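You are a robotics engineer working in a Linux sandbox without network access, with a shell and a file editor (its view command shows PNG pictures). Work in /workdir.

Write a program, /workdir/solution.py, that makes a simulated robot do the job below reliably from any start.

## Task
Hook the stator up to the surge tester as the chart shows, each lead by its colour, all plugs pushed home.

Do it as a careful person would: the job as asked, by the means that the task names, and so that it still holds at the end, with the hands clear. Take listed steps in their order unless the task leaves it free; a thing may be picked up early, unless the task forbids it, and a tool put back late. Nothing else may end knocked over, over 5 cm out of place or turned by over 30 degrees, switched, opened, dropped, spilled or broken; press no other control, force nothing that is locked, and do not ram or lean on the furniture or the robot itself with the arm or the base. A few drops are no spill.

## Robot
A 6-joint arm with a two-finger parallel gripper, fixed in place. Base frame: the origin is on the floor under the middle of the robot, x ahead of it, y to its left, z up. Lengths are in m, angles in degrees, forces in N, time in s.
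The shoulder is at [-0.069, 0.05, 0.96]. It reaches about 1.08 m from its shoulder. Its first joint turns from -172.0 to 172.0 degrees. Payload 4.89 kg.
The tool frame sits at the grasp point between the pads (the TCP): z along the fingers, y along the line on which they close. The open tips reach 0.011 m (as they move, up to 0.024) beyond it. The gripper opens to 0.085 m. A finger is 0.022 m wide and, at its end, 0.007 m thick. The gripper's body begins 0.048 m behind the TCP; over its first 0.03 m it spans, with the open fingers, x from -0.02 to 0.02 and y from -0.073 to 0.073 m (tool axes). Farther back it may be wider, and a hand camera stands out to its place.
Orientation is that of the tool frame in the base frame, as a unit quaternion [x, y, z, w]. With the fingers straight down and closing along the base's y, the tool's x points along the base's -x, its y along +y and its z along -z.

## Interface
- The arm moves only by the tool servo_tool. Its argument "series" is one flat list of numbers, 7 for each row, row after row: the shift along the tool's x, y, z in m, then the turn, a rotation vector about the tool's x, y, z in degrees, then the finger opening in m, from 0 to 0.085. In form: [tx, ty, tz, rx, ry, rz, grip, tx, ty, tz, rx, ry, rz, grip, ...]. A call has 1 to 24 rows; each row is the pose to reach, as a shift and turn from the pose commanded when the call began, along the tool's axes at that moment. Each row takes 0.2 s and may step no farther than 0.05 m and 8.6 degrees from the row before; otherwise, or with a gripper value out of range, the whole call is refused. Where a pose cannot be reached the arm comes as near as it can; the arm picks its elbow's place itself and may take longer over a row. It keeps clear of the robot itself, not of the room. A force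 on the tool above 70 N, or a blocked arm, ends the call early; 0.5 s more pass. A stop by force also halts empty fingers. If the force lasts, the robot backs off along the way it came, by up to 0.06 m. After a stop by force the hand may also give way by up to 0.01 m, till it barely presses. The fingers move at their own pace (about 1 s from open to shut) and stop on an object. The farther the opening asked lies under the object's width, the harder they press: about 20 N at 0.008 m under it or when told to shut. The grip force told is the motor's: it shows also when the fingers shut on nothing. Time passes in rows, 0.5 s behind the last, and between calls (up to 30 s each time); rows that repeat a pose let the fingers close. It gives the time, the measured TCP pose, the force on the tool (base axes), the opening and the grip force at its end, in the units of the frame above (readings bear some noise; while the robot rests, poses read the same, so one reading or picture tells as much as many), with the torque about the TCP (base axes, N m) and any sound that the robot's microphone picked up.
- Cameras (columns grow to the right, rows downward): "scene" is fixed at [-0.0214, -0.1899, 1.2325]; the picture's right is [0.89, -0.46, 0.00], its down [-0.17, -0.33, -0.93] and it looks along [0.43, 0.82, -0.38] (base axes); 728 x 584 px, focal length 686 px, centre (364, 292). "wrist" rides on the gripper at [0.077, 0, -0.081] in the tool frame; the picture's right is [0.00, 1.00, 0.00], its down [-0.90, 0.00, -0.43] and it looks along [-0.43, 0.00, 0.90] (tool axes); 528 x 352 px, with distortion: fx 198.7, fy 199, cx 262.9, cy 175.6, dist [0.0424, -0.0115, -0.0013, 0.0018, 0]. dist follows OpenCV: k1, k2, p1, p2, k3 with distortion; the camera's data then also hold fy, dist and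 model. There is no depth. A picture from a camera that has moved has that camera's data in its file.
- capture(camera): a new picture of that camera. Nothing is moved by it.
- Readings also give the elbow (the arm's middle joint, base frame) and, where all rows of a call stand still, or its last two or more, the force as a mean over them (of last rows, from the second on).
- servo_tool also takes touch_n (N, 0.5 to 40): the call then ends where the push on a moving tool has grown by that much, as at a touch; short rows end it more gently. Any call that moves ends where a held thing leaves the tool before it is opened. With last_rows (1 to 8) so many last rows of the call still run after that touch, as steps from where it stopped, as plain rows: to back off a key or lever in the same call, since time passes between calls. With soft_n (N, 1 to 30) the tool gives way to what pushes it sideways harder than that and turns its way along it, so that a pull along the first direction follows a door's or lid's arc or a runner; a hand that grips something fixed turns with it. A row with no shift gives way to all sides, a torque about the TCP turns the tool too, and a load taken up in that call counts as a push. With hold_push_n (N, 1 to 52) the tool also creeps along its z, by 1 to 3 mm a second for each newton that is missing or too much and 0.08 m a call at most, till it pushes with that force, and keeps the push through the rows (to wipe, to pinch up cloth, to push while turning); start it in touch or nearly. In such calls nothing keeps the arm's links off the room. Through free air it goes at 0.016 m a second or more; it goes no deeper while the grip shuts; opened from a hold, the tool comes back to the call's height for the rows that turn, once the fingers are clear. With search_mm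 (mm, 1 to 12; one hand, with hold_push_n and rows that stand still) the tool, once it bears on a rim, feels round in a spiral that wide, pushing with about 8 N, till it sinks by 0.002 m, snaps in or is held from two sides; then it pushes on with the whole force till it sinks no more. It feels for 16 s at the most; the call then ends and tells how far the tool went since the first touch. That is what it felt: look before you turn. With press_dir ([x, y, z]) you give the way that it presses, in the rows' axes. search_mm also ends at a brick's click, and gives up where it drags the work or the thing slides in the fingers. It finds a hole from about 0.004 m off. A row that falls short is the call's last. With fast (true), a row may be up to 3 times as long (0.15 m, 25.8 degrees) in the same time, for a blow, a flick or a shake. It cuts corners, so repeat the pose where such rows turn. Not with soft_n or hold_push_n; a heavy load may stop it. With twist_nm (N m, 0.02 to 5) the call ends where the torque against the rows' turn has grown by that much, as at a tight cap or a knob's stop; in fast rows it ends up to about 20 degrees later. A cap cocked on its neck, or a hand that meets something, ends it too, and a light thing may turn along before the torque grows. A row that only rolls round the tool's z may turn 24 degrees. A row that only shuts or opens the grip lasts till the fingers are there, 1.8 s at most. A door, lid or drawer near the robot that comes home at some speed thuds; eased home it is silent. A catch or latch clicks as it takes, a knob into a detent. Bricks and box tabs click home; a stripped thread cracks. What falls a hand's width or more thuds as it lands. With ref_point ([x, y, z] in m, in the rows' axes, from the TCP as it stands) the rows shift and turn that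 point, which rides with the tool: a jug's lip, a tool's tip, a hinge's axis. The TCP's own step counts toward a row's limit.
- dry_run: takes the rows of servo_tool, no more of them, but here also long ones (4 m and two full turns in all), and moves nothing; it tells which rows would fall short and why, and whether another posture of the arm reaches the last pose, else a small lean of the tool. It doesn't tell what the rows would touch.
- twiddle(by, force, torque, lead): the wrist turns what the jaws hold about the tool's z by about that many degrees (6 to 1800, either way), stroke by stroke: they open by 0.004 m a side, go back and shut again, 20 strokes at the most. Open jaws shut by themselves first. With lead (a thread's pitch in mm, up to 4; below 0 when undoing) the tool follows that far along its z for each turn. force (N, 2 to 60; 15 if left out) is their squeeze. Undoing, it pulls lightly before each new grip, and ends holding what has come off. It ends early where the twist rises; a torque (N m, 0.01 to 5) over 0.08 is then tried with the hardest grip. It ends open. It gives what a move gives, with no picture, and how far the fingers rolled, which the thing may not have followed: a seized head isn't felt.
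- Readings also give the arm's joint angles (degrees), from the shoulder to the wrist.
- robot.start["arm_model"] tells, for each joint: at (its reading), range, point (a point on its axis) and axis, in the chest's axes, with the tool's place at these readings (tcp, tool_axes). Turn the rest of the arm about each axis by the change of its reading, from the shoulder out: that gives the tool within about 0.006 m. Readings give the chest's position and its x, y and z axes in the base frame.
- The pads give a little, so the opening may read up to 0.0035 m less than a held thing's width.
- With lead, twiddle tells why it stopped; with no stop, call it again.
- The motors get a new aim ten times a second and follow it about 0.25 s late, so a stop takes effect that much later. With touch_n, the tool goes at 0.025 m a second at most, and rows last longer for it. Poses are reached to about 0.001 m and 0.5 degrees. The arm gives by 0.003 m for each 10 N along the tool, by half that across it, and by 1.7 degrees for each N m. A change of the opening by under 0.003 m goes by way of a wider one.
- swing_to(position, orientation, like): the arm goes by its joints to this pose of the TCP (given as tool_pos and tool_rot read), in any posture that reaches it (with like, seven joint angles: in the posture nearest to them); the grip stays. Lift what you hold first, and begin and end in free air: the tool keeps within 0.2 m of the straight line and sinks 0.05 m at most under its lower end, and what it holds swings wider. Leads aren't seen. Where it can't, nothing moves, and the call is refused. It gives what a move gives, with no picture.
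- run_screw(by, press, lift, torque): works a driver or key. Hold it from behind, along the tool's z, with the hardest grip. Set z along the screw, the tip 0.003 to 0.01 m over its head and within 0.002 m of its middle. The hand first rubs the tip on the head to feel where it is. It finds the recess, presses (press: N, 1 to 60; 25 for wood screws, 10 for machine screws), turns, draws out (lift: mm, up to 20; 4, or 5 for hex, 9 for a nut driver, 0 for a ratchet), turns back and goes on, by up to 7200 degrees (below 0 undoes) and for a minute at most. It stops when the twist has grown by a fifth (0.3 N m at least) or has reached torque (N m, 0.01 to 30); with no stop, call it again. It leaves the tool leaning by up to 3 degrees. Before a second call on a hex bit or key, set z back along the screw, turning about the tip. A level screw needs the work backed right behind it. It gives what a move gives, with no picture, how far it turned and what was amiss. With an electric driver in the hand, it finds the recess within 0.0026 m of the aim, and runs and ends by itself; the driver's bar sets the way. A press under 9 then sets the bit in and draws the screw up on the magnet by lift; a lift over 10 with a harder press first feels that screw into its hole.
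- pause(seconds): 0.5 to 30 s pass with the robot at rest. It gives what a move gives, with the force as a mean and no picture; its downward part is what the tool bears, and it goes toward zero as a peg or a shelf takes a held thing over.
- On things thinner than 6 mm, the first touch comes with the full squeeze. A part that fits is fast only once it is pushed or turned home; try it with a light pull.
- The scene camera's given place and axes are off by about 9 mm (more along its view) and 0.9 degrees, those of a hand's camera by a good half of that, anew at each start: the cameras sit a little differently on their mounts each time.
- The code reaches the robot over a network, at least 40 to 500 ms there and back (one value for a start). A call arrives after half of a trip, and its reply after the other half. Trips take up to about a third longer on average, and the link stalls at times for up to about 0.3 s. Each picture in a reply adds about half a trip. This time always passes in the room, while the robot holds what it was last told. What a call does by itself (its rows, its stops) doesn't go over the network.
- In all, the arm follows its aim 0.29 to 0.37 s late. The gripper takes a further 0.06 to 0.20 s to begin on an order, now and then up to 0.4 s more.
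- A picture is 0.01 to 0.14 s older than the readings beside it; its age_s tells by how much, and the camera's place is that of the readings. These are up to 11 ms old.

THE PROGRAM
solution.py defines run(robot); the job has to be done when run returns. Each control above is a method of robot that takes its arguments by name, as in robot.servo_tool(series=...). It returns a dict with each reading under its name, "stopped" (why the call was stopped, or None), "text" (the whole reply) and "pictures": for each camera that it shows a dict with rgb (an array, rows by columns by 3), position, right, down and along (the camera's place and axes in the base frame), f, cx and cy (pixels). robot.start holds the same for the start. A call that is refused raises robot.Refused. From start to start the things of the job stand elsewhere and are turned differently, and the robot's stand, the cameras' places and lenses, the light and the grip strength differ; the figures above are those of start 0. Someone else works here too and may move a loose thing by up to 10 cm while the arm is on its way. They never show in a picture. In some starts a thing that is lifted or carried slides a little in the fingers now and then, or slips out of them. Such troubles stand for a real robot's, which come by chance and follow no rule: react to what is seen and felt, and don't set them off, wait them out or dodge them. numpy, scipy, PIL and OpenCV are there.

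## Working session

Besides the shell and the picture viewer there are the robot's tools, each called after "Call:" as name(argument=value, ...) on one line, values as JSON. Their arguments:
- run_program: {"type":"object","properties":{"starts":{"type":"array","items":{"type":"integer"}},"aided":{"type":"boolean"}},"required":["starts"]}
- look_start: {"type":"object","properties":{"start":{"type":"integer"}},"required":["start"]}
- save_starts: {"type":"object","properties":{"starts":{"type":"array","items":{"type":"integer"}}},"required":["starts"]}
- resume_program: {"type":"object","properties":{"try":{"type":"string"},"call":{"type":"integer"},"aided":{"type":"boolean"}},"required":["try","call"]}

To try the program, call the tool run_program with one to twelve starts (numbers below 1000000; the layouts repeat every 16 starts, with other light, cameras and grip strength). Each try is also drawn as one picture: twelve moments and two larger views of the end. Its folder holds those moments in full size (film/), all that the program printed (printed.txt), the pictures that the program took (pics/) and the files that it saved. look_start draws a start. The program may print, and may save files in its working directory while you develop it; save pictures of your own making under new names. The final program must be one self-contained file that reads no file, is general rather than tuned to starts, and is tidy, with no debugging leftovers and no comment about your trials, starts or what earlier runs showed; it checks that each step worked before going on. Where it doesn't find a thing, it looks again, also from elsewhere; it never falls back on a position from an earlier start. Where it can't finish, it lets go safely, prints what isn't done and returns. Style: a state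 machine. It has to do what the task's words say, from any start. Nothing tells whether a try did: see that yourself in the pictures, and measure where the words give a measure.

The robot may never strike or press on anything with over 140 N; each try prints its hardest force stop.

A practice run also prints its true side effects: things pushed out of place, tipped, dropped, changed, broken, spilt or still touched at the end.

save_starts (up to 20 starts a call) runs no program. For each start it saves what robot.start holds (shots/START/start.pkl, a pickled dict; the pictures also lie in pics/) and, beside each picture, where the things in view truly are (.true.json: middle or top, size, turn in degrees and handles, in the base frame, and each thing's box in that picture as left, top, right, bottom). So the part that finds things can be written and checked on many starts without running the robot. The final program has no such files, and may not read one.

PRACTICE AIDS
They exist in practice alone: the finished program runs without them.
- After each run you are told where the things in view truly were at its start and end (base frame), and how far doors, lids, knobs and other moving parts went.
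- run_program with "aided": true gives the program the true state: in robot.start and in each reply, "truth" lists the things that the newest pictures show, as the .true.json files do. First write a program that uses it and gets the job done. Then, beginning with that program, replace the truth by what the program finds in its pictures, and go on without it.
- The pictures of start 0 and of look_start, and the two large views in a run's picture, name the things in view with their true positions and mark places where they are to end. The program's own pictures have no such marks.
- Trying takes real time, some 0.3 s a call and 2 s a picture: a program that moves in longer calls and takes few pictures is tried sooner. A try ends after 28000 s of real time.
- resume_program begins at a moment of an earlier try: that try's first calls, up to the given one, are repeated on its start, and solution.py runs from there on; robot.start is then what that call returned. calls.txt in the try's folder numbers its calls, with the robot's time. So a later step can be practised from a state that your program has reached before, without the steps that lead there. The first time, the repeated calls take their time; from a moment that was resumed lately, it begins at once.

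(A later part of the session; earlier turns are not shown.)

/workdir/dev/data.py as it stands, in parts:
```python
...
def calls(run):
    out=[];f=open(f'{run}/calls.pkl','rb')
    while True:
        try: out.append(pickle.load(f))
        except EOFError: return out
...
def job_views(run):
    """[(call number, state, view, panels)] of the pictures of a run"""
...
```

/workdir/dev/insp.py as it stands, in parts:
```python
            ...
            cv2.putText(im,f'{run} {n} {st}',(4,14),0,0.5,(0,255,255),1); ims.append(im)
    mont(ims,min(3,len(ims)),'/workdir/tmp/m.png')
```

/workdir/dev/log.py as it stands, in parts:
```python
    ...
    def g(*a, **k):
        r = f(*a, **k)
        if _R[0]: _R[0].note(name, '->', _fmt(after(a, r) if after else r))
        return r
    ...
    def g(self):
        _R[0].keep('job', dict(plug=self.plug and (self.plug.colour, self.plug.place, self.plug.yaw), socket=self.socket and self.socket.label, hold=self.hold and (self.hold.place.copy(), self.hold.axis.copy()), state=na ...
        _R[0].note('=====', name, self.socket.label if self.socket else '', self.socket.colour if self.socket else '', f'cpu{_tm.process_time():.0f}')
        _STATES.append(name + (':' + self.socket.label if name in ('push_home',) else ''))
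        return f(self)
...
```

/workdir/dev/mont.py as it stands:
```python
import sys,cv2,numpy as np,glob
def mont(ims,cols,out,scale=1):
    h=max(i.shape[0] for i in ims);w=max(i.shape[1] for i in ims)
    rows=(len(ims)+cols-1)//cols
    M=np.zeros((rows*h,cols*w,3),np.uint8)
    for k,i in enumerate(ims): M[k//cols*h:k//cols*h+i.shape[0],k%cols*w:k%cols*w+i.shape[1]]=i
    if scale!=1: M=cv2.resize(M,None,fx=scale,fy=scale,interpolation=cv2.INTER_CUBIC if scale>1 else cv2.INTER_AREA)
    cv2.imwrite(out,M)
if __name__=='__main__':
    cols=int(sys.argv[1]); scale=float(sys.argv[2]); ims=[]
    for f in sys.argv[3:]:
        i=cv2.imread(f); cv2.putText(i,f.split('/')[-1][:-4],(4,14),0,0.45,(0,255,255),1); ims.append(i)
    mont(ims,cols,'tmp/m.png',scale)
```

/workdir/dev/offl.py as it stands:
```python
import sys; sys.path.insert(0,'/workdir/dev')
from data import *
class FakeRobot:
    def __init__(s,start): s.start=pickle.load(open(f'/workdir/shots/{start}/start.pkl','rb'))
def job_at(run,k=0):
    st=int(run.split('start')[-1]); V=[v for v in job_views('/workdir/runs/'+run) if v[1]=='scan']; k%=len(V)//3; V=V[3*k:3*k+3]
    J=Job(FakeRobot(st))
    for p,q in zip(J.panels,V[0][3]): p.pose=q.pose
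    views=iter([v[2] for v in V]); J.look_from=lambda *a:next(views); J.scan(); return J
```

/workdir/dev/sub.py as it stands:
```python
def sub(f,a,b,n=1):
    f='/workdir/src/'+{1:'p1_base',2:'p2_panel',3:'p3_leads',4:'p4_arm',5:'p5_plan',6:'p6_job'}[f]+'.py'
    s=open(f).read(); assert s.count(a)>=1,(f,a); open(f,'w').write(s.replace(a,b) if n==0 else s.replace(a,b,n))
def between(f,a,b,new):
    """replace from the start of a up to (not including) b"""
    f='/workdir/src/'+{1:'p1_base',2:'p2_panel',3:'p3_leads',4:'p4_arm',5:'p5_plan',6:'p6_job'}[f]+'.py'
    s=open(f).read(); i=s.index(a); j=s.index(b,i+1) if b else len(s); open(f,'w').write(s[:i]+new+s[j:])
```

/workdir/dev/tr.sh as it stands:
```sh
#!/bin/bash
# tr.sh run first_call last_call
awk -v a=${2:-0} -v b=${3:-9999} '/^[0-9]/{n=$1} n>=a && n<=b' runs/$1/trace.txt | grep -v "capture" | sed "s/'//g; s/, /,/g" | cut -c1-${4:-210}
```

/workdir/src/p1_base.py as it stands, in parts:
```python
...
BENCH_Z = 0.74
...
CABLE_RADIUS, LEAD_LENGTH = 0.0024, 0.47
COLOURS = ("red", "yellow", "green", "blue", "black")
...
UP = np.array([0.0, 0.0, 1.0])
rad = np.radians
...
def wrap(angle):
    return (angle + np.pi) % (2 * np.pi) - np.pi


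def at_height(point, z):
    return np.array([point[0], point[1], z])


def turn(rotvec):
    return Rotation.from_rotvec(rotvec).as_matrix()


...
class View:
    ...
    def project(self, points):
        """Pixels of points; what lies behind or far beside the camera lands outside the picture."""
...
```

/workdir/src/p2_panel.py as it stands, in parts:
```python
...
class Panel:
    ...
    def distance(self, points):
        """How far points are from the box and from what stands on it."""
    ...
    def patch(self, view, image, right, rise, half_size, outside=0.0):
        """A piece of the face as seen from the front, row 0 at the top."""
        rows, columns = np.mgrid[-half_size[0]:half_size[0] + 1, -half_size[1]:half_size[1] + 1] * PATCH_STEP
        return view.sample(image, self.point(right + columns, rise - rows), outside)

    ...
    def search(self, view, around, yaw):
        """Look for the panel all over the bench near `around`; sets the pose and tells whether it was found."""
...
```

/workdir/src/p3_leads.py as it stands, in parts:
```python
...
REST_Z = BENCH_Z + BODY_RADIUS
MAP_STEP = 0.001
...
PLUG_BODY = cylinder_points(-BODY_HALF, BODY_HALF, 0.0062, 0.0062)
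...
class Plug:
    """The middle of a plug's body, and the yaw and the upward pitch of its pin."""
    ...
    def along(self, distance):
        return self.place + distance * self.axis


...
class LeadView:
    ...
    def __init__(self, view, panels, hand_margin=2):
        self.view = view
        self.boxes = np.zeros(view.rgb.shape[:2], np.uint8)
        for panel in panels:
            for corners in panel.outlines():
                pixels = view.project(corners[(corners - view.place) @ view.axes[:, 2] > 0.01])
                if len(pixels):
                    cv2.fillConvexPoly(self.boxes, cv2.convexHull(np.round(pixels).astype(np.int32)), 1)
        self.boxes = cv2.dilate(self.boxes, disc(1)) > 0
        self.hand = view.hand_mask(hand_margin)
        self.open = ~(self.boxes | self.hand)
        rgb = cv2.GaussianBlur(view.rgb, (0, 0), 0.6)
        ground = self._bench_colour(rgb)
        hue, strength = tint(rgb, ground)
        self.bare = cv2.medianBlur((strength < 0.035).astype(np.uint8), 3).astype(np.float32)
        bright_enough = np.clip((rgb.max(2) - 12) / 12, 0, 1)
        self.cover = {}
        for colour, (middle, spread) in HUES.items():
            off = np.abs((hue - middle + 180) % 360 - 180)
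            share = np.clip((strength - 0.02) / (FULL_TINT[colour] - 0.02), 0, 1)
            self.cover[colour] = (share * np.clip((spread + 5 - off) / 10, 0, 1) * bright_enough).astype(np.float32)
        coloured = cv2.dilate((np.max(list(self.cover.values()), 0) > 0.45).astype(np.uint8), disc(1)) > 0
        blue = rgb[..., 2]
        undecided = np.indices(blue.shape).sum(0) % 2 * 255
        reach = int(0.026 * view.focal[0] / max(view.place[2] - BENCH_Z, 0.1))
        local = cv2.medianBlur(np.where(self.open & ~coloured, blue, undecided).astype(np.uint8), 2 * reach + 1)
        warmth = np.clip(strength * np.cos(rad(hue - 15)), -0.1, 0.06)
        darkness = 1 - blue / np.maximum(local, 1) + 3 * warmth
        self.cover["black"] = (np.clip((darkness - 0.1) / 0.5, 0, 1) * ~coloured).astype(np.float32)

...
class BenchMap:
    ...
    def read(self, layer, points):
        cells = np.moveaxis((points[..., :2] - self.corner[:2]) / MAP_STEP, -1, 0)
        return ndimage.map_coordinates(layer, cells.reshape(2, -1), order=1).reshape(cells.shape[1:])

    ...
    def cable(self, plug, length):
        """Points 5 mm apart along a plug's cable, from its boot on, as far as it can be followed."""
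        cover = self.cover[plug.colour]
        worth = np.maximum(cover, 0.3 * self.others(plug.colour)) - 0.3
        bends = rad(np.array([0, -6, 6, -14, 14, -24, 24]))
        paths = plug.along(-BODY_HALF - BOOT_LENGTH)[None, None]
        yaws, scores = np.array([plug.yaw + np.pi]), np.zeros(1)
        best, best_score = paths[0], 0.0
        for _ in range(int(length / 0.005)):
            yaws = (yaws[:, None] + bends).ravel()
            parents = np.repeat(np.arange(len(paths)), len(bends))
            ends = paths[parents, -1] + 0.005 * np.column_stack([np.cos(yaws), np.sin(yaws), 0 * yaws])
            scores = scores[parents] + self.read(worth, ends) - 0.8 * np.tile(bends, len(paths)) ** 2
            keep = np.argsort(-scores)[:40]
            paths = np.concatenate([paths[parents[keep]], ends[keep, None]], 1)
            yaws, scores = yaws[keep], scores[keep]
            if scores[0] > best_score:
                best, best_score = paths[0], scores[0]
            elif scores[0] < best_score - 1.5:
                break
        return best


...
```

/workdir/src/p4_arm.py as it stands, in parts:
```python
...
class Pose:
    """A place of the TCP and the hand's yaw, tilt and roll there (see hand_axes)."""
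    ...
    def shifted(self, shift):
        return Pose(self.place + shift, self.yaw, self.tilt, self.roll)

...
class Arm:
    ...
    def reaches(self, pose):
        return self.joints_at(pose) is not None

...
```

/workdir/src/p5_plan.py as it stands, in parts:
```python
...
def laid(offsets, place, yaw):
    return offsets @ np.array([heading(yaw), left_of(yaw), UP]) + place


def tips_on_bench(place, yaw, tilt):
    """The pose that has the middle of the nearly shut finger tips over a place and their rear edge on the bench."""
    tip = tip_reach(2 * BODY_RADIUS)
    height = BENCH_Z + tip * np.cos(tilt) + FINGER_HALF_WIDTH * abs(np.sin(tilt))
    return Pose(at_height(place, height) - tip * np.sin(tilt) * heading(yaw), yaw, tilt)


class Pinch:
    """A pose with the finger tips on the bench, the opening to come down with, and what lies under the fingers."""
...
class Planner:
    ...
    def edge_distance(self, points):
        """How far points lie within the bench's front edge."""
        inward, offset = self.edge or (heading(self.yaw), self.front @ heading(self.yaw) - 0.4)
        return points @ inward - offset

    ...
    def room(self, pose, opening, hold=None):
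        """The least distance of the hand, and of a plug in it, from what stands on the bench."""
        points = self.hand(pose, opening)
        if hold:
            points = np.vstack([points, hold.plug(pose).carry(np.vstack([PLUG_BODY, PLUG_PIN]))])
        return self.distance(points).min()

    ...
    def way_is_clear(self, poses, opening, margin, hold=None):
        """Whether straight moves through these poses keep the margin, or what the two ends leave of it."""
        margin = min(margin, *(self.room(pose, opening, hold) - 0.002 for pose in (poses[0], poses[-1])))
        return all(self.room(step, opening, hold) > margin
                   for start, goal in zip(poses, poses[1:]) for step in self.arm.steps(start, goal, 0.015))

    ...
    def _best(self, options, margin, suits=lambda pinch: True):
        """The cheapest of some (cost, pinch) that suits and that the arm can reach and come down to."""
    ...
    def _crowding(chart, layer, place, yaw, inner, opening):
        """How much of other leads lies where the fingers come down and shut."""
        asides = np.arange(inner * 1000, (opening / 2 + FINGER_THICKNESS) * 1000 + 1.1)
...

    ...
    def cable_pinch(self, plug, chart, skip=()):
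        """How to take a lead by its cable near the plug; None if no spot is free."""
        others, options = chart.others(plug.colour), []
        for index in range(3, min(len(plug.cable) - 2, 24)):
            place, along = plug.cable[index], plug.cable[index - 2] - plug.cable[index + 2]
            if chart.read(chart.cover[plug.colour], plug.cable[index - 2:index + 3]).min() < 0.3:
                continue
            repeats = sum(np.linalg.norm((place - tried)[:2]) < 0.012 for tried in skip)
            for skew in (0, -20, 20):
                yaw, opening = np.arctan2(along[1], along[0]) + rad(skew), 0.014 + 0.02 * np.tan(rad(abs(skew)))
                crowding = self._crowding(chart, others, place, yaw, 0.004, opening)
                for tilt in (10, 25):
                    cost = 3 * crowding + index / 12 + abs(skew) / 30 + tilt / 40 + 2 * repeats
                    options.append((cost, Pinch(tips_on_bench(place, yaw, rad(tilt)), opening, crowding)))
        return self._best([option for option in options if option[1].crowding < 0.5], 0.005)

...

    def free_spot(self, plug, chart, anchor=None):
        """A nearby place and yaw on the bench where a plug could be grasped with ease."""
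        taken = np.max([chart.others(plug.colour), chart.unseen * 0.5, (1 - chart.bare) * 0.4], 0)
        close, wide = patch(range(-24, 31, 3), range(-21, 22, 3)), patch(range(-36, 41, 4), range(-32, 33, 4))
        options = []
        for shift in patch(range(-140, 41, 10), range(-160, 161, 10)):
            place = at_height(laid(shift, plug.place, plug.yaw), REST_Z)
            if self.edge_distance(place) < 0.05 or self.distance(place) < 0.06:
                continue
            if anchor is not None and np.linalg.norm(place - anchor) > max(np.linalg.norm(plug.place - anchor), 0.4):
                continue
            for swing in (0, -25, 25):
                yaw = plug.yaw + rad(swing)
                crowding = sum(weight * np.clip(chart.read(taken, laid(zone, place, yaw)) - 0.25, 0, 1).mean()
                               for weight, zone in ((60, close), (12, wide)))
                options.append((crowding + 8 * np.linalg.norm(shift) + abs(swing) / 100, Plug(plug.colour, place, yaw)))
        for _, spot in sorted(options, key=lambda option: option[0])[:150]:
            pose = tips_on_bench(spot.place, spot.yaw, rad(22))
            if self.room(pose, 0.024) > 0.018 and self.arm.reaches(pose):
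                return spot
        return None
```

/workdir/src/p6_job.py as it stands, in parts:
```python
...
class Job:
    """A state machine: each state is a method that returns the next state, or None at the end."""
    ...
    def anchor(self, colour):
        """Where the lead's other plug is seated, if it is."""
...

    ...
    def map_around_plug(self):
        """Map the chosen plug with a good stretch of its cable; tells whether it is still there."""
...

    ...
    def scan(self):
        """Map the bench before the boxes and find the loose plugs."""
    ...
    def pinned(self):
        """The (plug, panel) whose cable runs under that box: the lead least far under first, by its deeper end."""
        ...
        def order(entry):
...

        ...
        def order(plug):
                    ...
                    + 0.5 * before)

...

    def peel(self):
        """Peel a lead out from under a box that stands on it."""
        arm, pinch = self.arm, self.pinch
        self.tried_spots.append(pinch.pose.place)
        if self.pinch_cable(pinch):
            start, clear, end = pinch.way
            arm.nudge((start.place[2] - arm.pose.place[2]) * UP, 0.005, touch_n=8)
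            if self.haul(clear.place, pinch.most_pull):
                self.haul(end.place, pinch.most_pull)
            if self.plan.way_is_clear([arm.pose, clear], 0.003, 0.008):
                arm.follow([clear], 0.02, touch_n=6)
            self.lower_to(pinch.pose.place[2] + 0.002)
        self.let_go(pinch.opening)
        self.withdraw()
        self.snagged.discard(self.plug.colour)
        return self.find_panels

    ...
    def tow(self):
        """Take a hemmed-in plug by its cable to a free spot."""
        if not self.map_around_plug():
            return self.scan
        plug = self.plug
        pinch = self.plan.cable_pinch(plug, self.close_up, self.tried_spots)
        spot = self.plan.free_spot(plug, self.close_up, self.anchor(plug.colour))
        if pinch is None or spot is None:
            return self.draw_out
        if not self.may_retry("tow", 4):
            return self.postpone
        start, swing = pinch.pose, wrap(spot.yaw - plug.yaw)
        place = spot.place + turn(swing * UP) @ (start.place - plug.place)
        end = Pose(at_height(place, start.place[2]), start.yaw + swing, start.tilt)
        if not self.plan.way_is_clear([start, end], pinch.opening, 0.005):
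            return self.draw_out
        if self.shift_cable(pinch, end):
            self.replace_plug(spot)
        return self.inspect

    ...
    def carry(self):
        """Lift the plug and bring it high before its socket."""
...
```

```bash
cd /workdir && cat > tmp/e.py <<'E'
from sub import *
sub(5,'''        for index in range(3, min(len(plug.cable) - 2, 24)):''','''        for index in range(3, min(len(plug.cable) - 2, 36)):''')
sub(5,'''                crowding = self._crowding(chart, others, place, yaw, 0.004, opening)
                for tilt in (10, 25):''','''                crowding = self._crowding(chart, others, place, yaw, 0.0, opening)
                for tilt in (10, 25):''')
sub(5,'''                crowding = self._crowding(chart, others, place, yaw, 0.004, opening)
                cost = (3''','''                crowding = self._crowding(chart, others, place, yaw, 0.002, opening)
                cost = (3''')
between(5,'    def free_spot(',None,'''    def free_spot(self, plug, chart, anchor=None, towed=False):
        """A nearby place and yaw where a plug could be grasped with ease; a towed plug must trail there unhindered."""
        others = chart.others(plug.colour)
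        taken = np.max([others, chart.unseen * 0.5, (1 - chart.bare) * 0.4], 0)
        close, wide = patch(range(-24, 31, 3), range(-21, 22, 3)), patch(range(-36, 41, 4), range(-32, 33, 4))
        body, options = patch(range(-14, 19, 4), range(-6, 7, 3)), []
        for shift in patch(range(-140, -29 if towed else 41, 10), range(-160, 161, 10)):
            place = at_height(laid(shift, plug.place, plug.yaw), REST_Z)
            if self.edge_distance(place) < 0.05 or self.distance(place) < (0.045 if towed else 0.06):
                continue
            if anchor is not None and np.linalg.norm(place - anchor) > max(np.linalg.norm(plug.place - anchor), 0.4):
                continue
            cost = 8 * np.linalg.norm(shift)
            if towed:
                trail = laid(np.linspace(0, 1, 7)[:, None, None] * shift + body, plug.place, plug.yaw)
                cost += 40 * np.clip(chart.read(others, trail) - 0.3, 0, 1).mean() + 12 * abs(shift[1])
            for swing in (0,) if towed else (0, -25, 25):
                yaw = plug.yaw + rad(swing)
                crowding = sum(weight * np.clip(chart.read(taken, laid(zone, place, yaw)) - 0.25, 0, 1).mean()
                               for weight, zone in ((60, close), (12, wide)))
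                options.append((cost + crowding + abs(swing) / 100, Plug(plug.colour, place, yaw)))
        for _, spot in sorted(options, key=lambda option: option[0])[:150]:
            pose = tips_on_bench(spot.place, spot.yaw, rad(22))
            if self.room(pose, 0.024) > (0.01 if towed else 0.018) and self.arm.reaches(pose):
                return spot
        return None
''')
sub(6,'''self.plan.free_spot(plug, self.close_up, self.anchor(plug.colour))
        if pinch is None''','''self.plan.free_spot(plug, self.close_up, self.anchor(plug.colour), towed=True)
        if pinch is None''')
sub(6,'''        start, swing = pinch.pose, wrap(spot.yaw - plug.yaw)
        place = spot.place + turn(swing * UP) @ (start.place - plug.place)
        end = Pose(at_height(place, start.place[2]), start.yaw + swing, start.tilt)
        if not self.plan.way_is_clear([start, end], pinch.opening, 0.005):''','''        end = pinch.pose.shifted(at_height(spot.place - plug.place, 0.0))
        if not self.plan.way_is_clear([pinch.pose, end], pinch.opening, 0.005):''')
E
dev/py tmp/e.py && cat > dev/t_tow.py <<'E'
from offl import *
ims=[]
for run in sorted(glob.glob('/workdir/runs/02[01]*')):
    C=calls(run); name=os.path.basename(run)
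    V=[v for v in job_views(run) if v[1]=='tow']
    for n,st,v,P in V[:int(sys.argv[1])]:
        K=[c[3] for c in C if c[1]=='keep' and c[2]=='job' and c[0]<=n][-1]
        J=Job(FakeRobot(0)); 
        for p,q in zip(J.panels,P): p.pose=q.pose
        J.seated+= [s for s in J.sockets if s.label in K['seated']]
        plug=Plug(*K['plug']); J.plug=plug; J.loose={plug.colour:[plug]}
        J.look_from=lambda *a:v
        if not J.map_around_plug(): continue
        plug=J.plug; pinch=J.plan.cable_pinch(plug,J.close_up); spot=J.plan.free_spot(plug,J.close_up,J.anchor(plug.colour),True)
        im=np.clip(v.rgb*1.1,0,255)[...,::-1].astype(np.uint8).copy(); im=cv2.resize(im,None,fx=2,fy=2,interpolation=cv2.INTER_CUBIC)
        px=lambda p:tuple(np.round(v.project(p)*2+.5).astype(int).tolist())
        if pinch:
            t=at_height(pinch.pose.carry(np.array([0,0,0.024])),BENCH_Z); cv2.circle(im,px(t),6,(255,0,255),2)
        if spot:
            cv2.arrowedLine(im,px(plug.place),px(spot.place),(255,255,255),1)
            cv2.polylines(im,[cv2.convexHull(np.round(v.project(spot.carry(PLUG_BODY))*2).astype(np.int32))],True,(255,0,255),1)
        c=np.clip(px(plug.along(-0.06)),200,(1056-200,704-200)); im=im[c[1]-200:c[1]+200,c[0]-200:c[0]+200].copy()
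        cv2.putText(im,f'{name} {n} {plug.colour} {pinch and round(pinch.crowding,2)}',(4,14),0,0.5,(0,255,255),1); ims.append(im)
mont(ims,4,'/workdir/tmp/m.png'); print(len(ims))
E
dev/py dev/t_tow.py 3
```

```text
15
```

View /workdir/tmp/m.png

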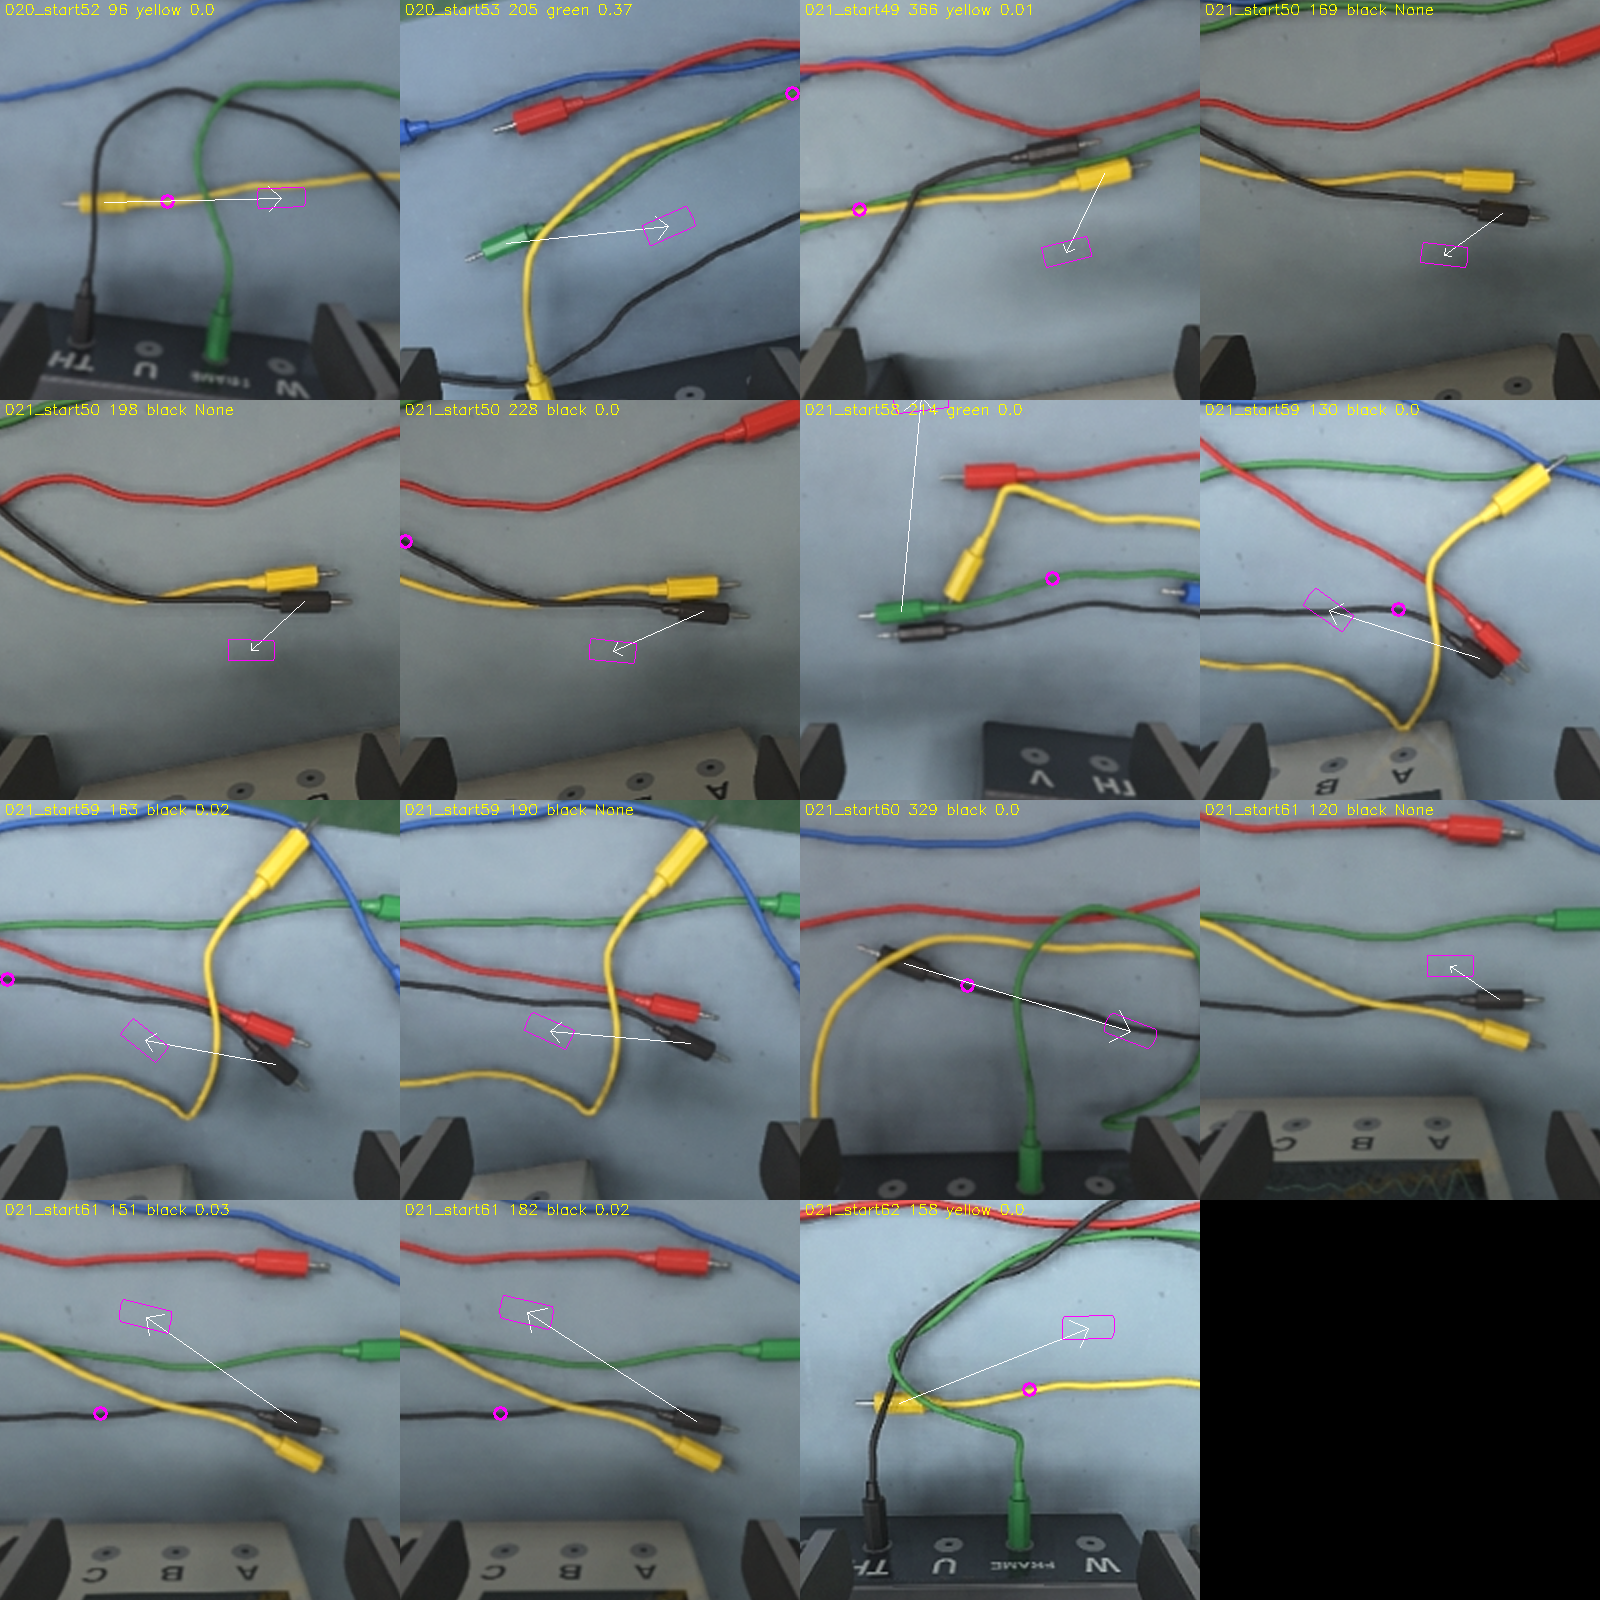

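```bash
cd /workdir && cat > tmp/e.py <<'E'
from sub import *
between(5,'''            for skew in (0, -20, 20):
                yaw, opening = np.arctan2''','    def peel(','''            for skew, play in ((0, 0.009), (0, 0.005), (-20, 0.008), (20, 0.008)):
                yaw = np.arctan2(along[1], along[0]) + rad(skew)
                opening = 2 * CABLE_RADIUS + play + 0.02 * np.tan(rad(abs(skew)))
                crowding = self._crowding(chart, others, place, yaw, 0.0, opening)
                for tilt in (10, 25):
                    cost = 3 * crowding + index / 12 + abs(skew) / 30 - 100 * play + tilt / 40 + 2 * repeats
                    options.append((cost, Pinch(tips_on_bench(place, yaw, rad(tilt)), opening, crowding)))
        return self._best([option for option in options if option[1].crowding < 1.2], 0.005)

''')
sub(5,'''        for shift in patch(range(-140, -29 if towed else 41, 10), range(-160, 161, 10)):
''','''        shifts = patch(range(-140, 41, 10), range(-160, 161, 10))
        for shift in shifts[-shifts[:, 0] >= np.maximum(np.abs(shifts[:, 1]), 0.03)] if towed else shifts:
''')
E
dev/py tmp/e.py && dev/py dev/t_tow.py 3
```

```text
15
```

View /workdir/tmp/m.png

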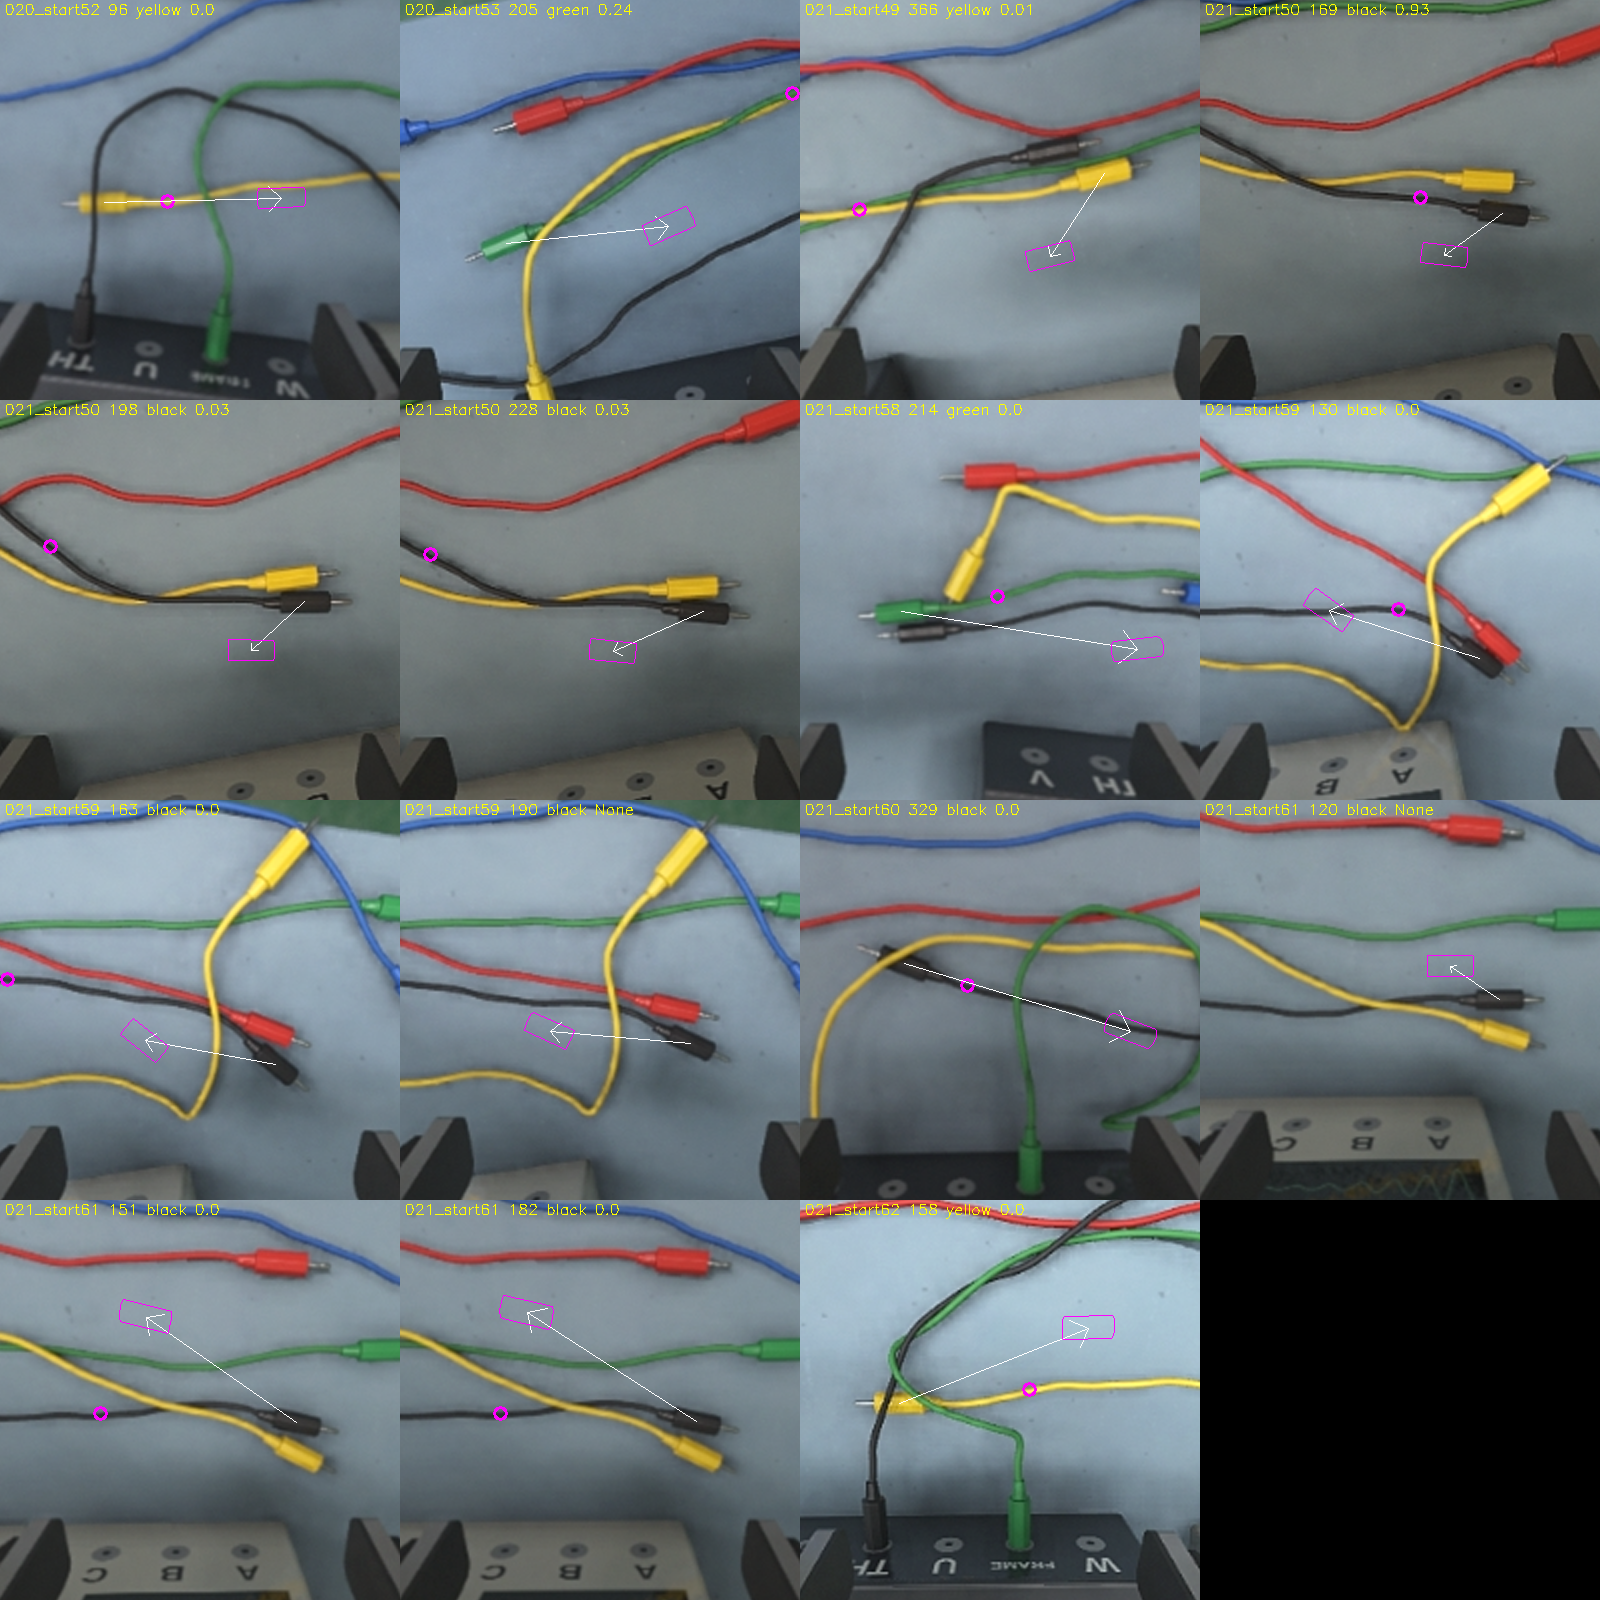

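```bash
cd /workdir && grep -n "towed" src/*.py | head -20 && cat > tmp/t.py <<'E'
from offl import *
ims=[]
for name,n0 in (('021_start59',190),('021_start61',120),('021_start49',366)):
    run='/workdir/runs/'+name; C=calls(run)
    n,st,v,P=[v for v in job_views(run) if v[0]==n0][0]
    K=[c[3] for c in C if c[1]=='keep' and c[2]=='job' and c[0]<=n][-1]
    J=Job(FakeRobot(0))
    for p,q in zip(J.panels,P): p.pose=q.pose
    plug=Plug(*K['plug']); J.plug=plug; J.loose={plug.colour:[plug]}
    J.look_from=lambda *a:v
    J.map_around_plug(); plug=J.plug; ch=J.close_up
    print(name,len(plug.cable),np.round(ch.read(ch.cover[plug.colour],plug.cable[:40]),1).tolist())
    im=np.dstack([ch.cover[plug.colour]*255,ch.others(plug.colour)*255,ch.cover[plug.colour]*255]).astype(np.uint8).copy()
    for p in plug.cable:
        c=np.round((p-ch.corner)[:2]/MAP_STEP).astype(int); cv2.circle(im,(int(c[1]),int(c[0])),1,(0,255,255),-1)
    ims.append(cv2.resize(im[170:430,130:430],None,fx=1.7,fy=1.7))
mont(ims,3,'/workdir/tmp/m.png')
E
dev/py tmp/t.py
```

```text
src/p5_plan.py:241:    def free_spot(self, plug, chart, anchor=None, towed=False):
src/p5_plan.py:242:        """A nearby place and yaw where a plug could be grasped with ease; a towed plug must trail there unhindered."""
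src/p5_plan.py:248:        for shift in shifts[-shifts[:, 0] >= np.maximum(np.abs(shifts[:, 1]), 0.03)] if towed else shifts:
src/p5_plan.py:250:            if self.edge_distance(place) < 0.05 or self.distance(place) < (0.045 if towed else 0.06):
src/p5_plan.py:255:            if towed:
src/p5_plan.py:258:            for swing in (0,) if towed else (0, -25, 25):
src/p5_plan.py:265:            if self.room(pose, 0.024) > (0.01 if towed else 0.018) and self.arm.reaches(pose):
src/p6_job.py:435:        spot = self.plan.free_spot(plug, self.close_up, self.anchor(plug.colour), towed=True)
021_start59 26 [0.8999999761581421, 0.8999999761581421, 1.0, 1.0, 0.8999999761581421, 0.699999988079071, 0.0, 0.699999988079071, 0.4000000059604645, 0.4000000059604645, 0.30000001192092896, 0.4000000059604645, 0.30000001192092896, 0.30000001192092896, 0.5, 0.10000000149011612, 0.0, 0.5, 0.5, 0.5, 0.5, 0.5, 0.5, 0.4000000059604645, 0.4000000059604645, 0.5]
021_start61 9 [1.0, 1.0, 1.0, 1.0, 1.0, 1.0, 0.800000011920929, 0.699999988079071, 0.5]
021_start49 65 [1.0, 0.8999999761581421, 0.8999999761581421, 0.8999999761581421, 0.8999999761581421, 0.8999999761581421, 0.8999999761581421, 0.8999999761581421, 0.8999999761581421, 0.8999999761581421, 0.8999999761581421, 0.8999999761581421, 0.8999999761581421, 0.8999999761581421, 0.800000011920929, 0.8999999761581421, 0.8999999761581421, 0.699999988079071, 0.6000000238418579, 0.8999999761581421, 0.8999999761581421, 1.0, 0.8999999761581421, 0.8999999761581421, 0.8999999761581421, 0.8999999761581421, 0.8999999761581421, 0.8999999761581421, 0.8999999761581421, 0.8999999761581421, 0.8999999761581421, 0.8999999761581421, 0.8999999761581421, 0.8999999761581421, 0.8999999761581421, 0.8999999761581421, 0.8999999761581421, 0.8999999761581421, 0.8999999761581421,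 0.800000011920929]
```

View /workdir/tmp/m.png

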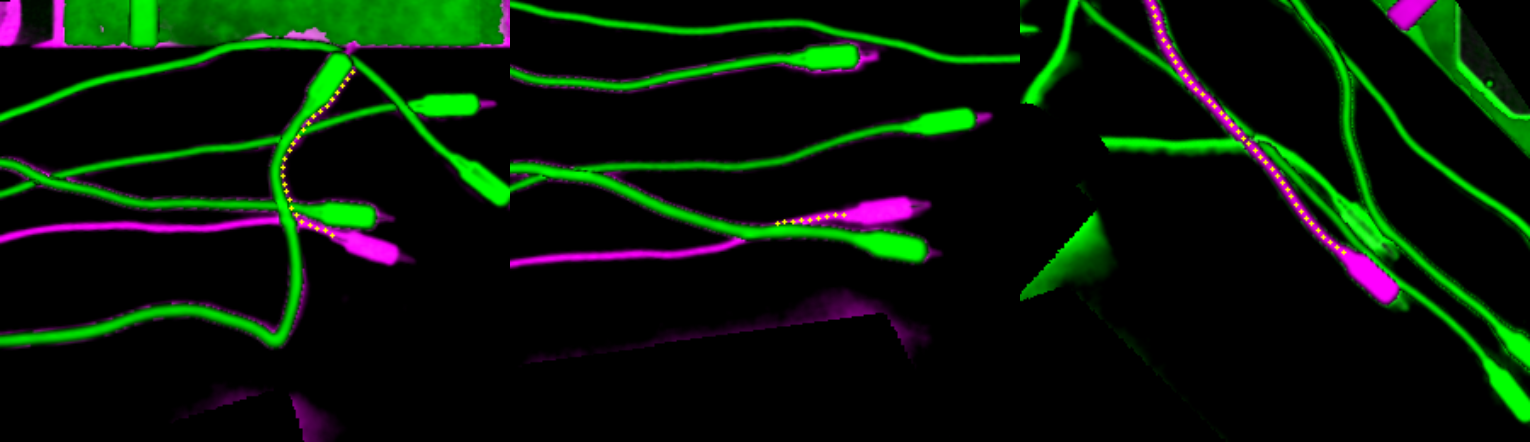

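```bash
cd /workdir && cat dev/t_det2.py; cp -r src tmp/src_021; (time dev/py dev/t_det2.py) 2>&1 | tail -25
```

```text
import sys,time; sys.path.insert(0,'/workdir/dev')
import data
from data import *
log=[]; f0=data.fit_lying_plug
def f(L,g):
    r=f0(L,g); log.append(r); return r
data.fit_lying_plug=f
tr=[];fa=[]
for run in SURVEYS:
    st=int(run.split('start')[-1]); P,V,yaw,C=survey(run); T=true_plugs(st)
    front=at_height(np.mean([p.pose[:3] for p in P],0),0.745); t=time.time()
    M=BenchMap([LeadView(v,P) for v in V[-3:]],front-0.12*heading(yaw),0.5)
    for c in COLOURS:
        log.clear(); ps=M.plugs(c); ok=lambda p:min(np.linalg.norm(p.place-x) for n,x in T if n==c)<0.008
        for p,a in log: (tr if ok(p) else fa).append(round(a,2))
        if [ok(p) for p in ps]!=[True,True]: print(st,c,[(ok(p),len(p.cable),[round(a,2) for q,a in log if q is p]) for p in ps])
print(sorted(tr)[:8],sorted(fa)[-12:],time.time()-t)
35 black [(np.True_, 90, [1.0]), (np.True_, 90, [0.98]), (np.False_, 10, [0.69])]
39 black [(np.True_, 90, [0.98]), (np.True_, 90, [0.9]), (np.False_, 10, [0.91])]
44 black [(np.True_, 90, [1.0]), (np.True_, 51, [1.0]), (np.False_, 49, [0.95]), (np.False_, 13, [0.9]), (np.False_, 9, [0.74])]
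[0.9, 0.92, 0.92, 0.93, 0.94, 0.94, 0.94, 0.95] [0.74, 0.74, 0.76, 0.78, 0.8, 0.82, 0.87, 0.9, 0.91, 0.93, 0.93, 0.95] 4.48815131187439

real	0m58.715s
user	0m50.651s
sys	0m3.653s
```

```bash
cd /workdir && cat > tmp/e.py <<'E'
from sub import *
sub(3,'''        self.cover["black"] = (np.clip((darkness - 0.1) / 0.5, 0, 1) * ~coloured).astype(np.float32)''',
'''        fringe = np.clip((rgb[..., 0] / np.maximum(local * ground[0] / ground[2], 1) - 0.85) / 0.15, 0, 1)
        self.cover["black"] = (np.clip((darkness - 0.1) / 0.5, 0, 1) * (1 - fringe) * ~coloured).astype(np.float32)''')
sub(3,'''            keep = np.argsort(-scores)[:40]
''','''            order = np.argsort(-scores)
            kinds = np.round(np.column_stack([ends[order, :2] / 0.003, yaws[order] / rad(12)]))
            keep = order[np.sort(np.unique(kinds, axis=0, return_index=True)[1])[:60]]
''')
E
dev/py tmp/e.py; cat > dev/t_det3.py <<'E'
import sys,time; sys.path.insert(0,'/workdir/dev')
from multiprocessing import Pool
import data
from data import *
if len(sys.argv)>1:
    exec(compile(''.join(open(f).read() for f in sorted(glob.glob(sys.argv[1]+'/p*.py'))),'src','exec'),data.__dict__)
from data import *
from offl import FakeRobot
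def one(run):
    V=[v for v in job_views(run) if v[1]=='scan'][:3]
    J=Job(FakeRobot(0))
    for p,q in zip(J.panels,V[0][3]): p.pose=q.pose
    views=iter([v[2] for v in V]); J.look_from=lambda *a:next(views); t=time.process_time(); J.scan()
    return os.path.basename(run),{c:[len(p.cable) for p in J.loose[c]] for c in COLOURS},round(time.process_time()-t,1),[(p.colour,q.name) for p,q in J.pinned()]
cv2.setNumThreads(1)
with Pool(4) as p:
    for r in p.map(one,sorted(glob.glob('/workdir/runs/02[01]*'))): print(r[0][4:],' '.join(c[:3]+str(l).replace(' ','') for c,l in r[1].items() if l!=[90,90]),r[2],' '.join(a[:3]+'/'+b[0] for a,b in r[3]))
E
nproc; dev/py dev/t_det3.py tmp/src_021; echo; dev/py dev/t_det3.py; dev/py dev/t_det2.py; dev/py tmp/t.py | cut -c1-20
```

```text
2
start48  4.9 
start51  5.6 
start52 red[90,59] 4.4 
start53  5.3 
start54 bla[90,14] 4.9 
start55 gre[90,60] 5.2 
start56 bla[75,22] 4.5 
start63  4.9 
start49 yel[52,24] bla[16,32] 4.8 yel/s yel/s bla/s bla/s
start50 bla[55,30] 5.1 bla/s bla/s
start57  4.8 
start58 yel[52,17] 4.6 yel/s yel/s
start59 yel[66,17] 4.7 yel/t yel/t
start60  5.3 
start61 bla[69,8] 4.7 
start62  5.1 

start48  5.2 
start51  5.6 
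start52  5.0 
start53  5.3 
start54  5.0 
start55  5.2 
start56  4.7 
start63  5.5 
start49 yel[53,24] bla[41,16] 5.0 yel/s yel/s bla/s bla/s
start50 bla[55,30] 5.1 bla/s bla/s
start57  4.9 
start58 yel[52,17] 4.4 yel/s yel/s
start59 yel[66,17] 4.3 yel/t yel/t
start60  4.9 
start61  4.3 
start62  4.6 
39 black [(np.True_, 90, [0.98]), (np.True_, 90, [0.9]), (np.False_, 1, [0.97]), (np.False_, 9, [0.87])]
44 black [(np.True_, 90, [1.0]), (np.True_, 90, [1.0]), (np.False_, 65, [0.9]), (np.False_, 50, [0.95]), (np.False_, 9, [0.74])]
[0.9, 0.92, 0.92, 0.93, 0.94, 0.94, 0.94, 0.95] [0.76, 0.77, 0.78, 0.8, 0.82, 0.87, 0.87, 0.9, 0.93, 0.95, 0.95, 0.97] 4.5849769115448
021_start59 69 [0.89
021_start61 67 [1.0,
021_start49 65 [1.0,
```

```bash
cd /workdir && cat > tmp/t.py <<'E'
from data import *
from collections import Counter
S=Counter();H=Counter();K=Counter()
for run in sorted(glob.glob('/workdir/runs/0[12]*')):
    if not os.path.exists(run+'/calls.pkl'): continue
    try: C=calls(run)
    except Exception as e: continue
    for c in C:
        if c[1]=='keep': continue
        d=c[3]
        if d.get('stopped'): S[re.sub(r'[\d.]+','#',d['stopped'])[:150]]+=1
        if d.get('heard'): H[re.sub(r'[\d.]+','#',str(d['heard']))[:100]]+=1
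        if d.get('stopped') and ('left' in d['stopped'] or 'leave' in d['stopped']): print(run[-14:],c[0],d['stopped'][:100])
for k,v in S.most_common(): print(v,k)
for k,v in H.most_common(): print(v,k)
E
dev/py tmp/t.py; dev/tr.sh 021_start60 76 90 200
```

```text
ns/017_start33 64 stopped in row 1: the held thing left the tool; the commanded pose is now the measured one
ns/021_start60 82 stopped in row 5: the held thing left the tool; the commanded pose is now the measured one
909 stopped in row #: the force on the tool changed by as much as was asked; the commanded pose now lies on the row's line, as far along as the tool got
177 stopped in row #: it sank and bears again, or is held from two sides; the commanded pose is now the measured one
2 stopped in row #: the held thing left the tool; the commanded pose is now the measured one
197 snap
76 t144.9 r4 {touch_n: 4} p[0.4015,0.5143,0.828] F[-0.5,0.4,-0.4] w0.0129 g21.7 
# refit -> [hold[-1.1,0.0,26.4] y0.0 t19.8,hold[-1.4,-0.7,26.7] y-2.4 t24.4,1.0]
# roll_at -> 0.0
78 t149.4 r8 {touch_n: 4} p[0.4538,0.5145,0.8046] F[-0.1,-1.1,0.2] w0.0129 g22.1 
79 t150.4 r1  p[0.459,0.5119,0.8034] F[-0.8,-0.4,0.4] w0.0129 g21.7 
80 t151.5 r1  p[0.4579,0.5124,0.8042] F[0.4,0.0,0.0] w0.0129 g21.8 
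# ===== push_home FRAME green cpu9
81 t153.2 r7 {touch_n: 3} p[0.4617,0.5121,0.8048] F[-0.6,-0.6,-1.3] w0.0129 g21.9 {stopped: stopped in row 5: the force on the tool changed by as much a}
82 t166.2 r5 {hold_push_n: 9,search_mm: 5,press_dir: [-0.91,-0.04,0.41]} p[0.4708,0.5144,0.8032] F[-7.1,-0.4,-0.5] w0.0 g18.0 {stopped: stopped in row 5: the held thing left the tool; the commande,the
83 t167.9 r4  p[0.4737,0.5147,0.8032] F[0.2,0.1,0.0] w0.0 g17.8 
84 t169.9 r6  p[0.4789,0.5146,0.8031] F[0.2,-0.1,0.0] w0.0 g17.4 
85 t172.0 r6  p[0.4814,0.5146,0.8034] F[-8.8,-0.7,3.2] w0.0 g17.4 
86 t173.7 r4  p[0.4815,0.5146,0.8035] F[-13.9,1.0,3.4] w0.0 g17.7 
87 t175.2 r3  p[0.4816,0.5146,0.8035] F[-17.3,-1.0,4.0] w0.0 g17.3 
88 t176.9 r4  p[0.4813,0.5146,0.8033] F[-3.5,0.8,-0.3] w0.0 g18.0 
# press -> [False,hold[-1.4,-0.7,26.7] y-2.4 t24.4,hold[3.6,-3.0,23.5] y-2.2 t24.1]
# ===== back_off FRAME green cpu9
89 t180.0 r7 {touch_n: 14} p[0.4307,0.5158,0.823] F[0.1,-0.2,-0.2] w0.0 g18.2 
# ===== lost FRAME green cpu9
90 t181.9 r3  p[0.4308,0.5158,0.823] F[0.2,0.1,0.0] w0.0221 g0.0 
```

```bash
cd /workdir && cat > tmp/t.py <<'E'
import re,glob,numpy as np
rows=[]
for f in sorted(glob.glob('runs/0[12]*/trace.txt')):
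    if f<'runs/017': continue
    st=None;cur=None;h=None
    for l in open(f):
        if l.startswith('# ====='):
            st=l.split()[2]
            if cur and st in('release','back_off') and 'push' in cur: cur['ok']=st=='release'; rows.append(cur); cur=None
            if st=='push_home' and cur: cur['push']=1; cur['s']=l.split()[3]
        m=re.match(r'# touch_down -> ([-\d.e]+)',l)
        if m and st=='grasp': h=float(m[1])
        m=re.match(r'# refit -> \[hold\[(.*?)\] y(\S+) t(\S+), hold\[(.*?)\] y(\S+) t(\S+), ([\d.]+)',l)
        if m: cur=dict(run=f[5:16],h=h,a=eval(m[1]),b=eval(m[4]),y=float(m[5]),t=float(m[6]),ag=float(m[7]))
        if cur and 'search_mm' in l: cur['search']=1
        m=re.search(r' g([\d.]+)',l)
        if cur and m and 'g' not in cur and l[0].isdigit(): cur['g']=float(m[1])
print(len(rows))
for lo,hi in((-9,0.5),(0.5,1.5),(1.5,2.5),(2.5,9)):
    r=[x for x in rows if lo<=x['h']*1000<hi]; print(lo,hi,len(r),'search',sum('search' in x for x in r),'fail',sum(not x['ok'] for x in r))
for x in rows:
    if not x['ok'] or x['h']>0.0015: print(x['run'],x['s'],x['ok'],'h',x['h'],x['a'],x['b'],x['y'],x['t'],x['ag'],x['g'],'search' in x)
E
python3 tmp/t.py
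```

```text
165
-9 0.5 152 search 135 fail 3
0.5 1.5 2 search 2 fail 0
1.5 2.5 1 search 1 fail 1
2.5 9 10 search 9 fail 3
020_start48 FRAME False h 0.0034 (-0.4, 0.0, 25.7) (-1.7, 0.5, 24.6) 0.3 18.4 1.0 21.0 True
020_start52 U False h -0.0003 (-2.4, 0.0, 23.4) (-1.5, -2.7, 24.0) -0.2 24.4 1.0 20.6 True
020_start54 EARTH False h 0.0031 (0.2, 0.0, 25.8) (-0.9, 1.1, 27.2) 4.5 24.1 1.0 39.1 True
020_start54 EARTH True h 0.0031 (-0.9, 1.1, 27.2) (-0.7, -0.5, 27.6) -0.8 23.3 1.0 38.1 True
020_start54 V False h -0.0004 (-1.0, 0.0, 25.0) (-1.6, -0.9, 25.3) -2.9 27.9 0.8065 38.8 True
020_start54 V False h -0.0004 (-1.6, -0.9, 25.3) (-1.4, -1.9, 26.0) -4.7 30.6 0.7241 39.1 True
020_start56 TH True h 0.0032 (0.5, 0.0, 27.0) (0.1, -0.6, 27.1) -4.4 27.9 1.0 22.9 True
020_start63 SENSE True h 0.003 (-1.1, 0.0, 26.1) (-1.2, 1.6, 26.1) 5.3 21.0 0.9474 24.6 False
021_start49 B True h 0.0028 (0.2, 0.0, 25.5) (0.4, -0.2, 26.1) 0.7 22.3 1.0 42.5 True
021_start50 FRAME False h 0.0023 (-0.3, 0.0, 25.6) (-0.7, 0.9, 26.9) 4.4 22.6 1.0 36.4 True
021_start58 W True h 0.0033 (-0.9, 0.0, 25.8) (-1.1, 0.5, 25.8) 1.3 23.8 1.0 20.4 True
021_start60 FRAME False h 0.0031 (-1.1, 0.0, 26.4) (-1.4, -0.7, 26.7) -2.4 24.4 1.0 22.1 True
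021_start61 V True h 0.0032 (-2.5, 0.0, 24.6) (0.2, -1.3, 24.9) -6.4 20.9 1.0 44.2 True
021_start61 TH True h 0.0029 (-0.3, 0.0, 28.3) (-0.2, -1.3, 28.9) -7.0 30.1 1.0 43.9 True
```

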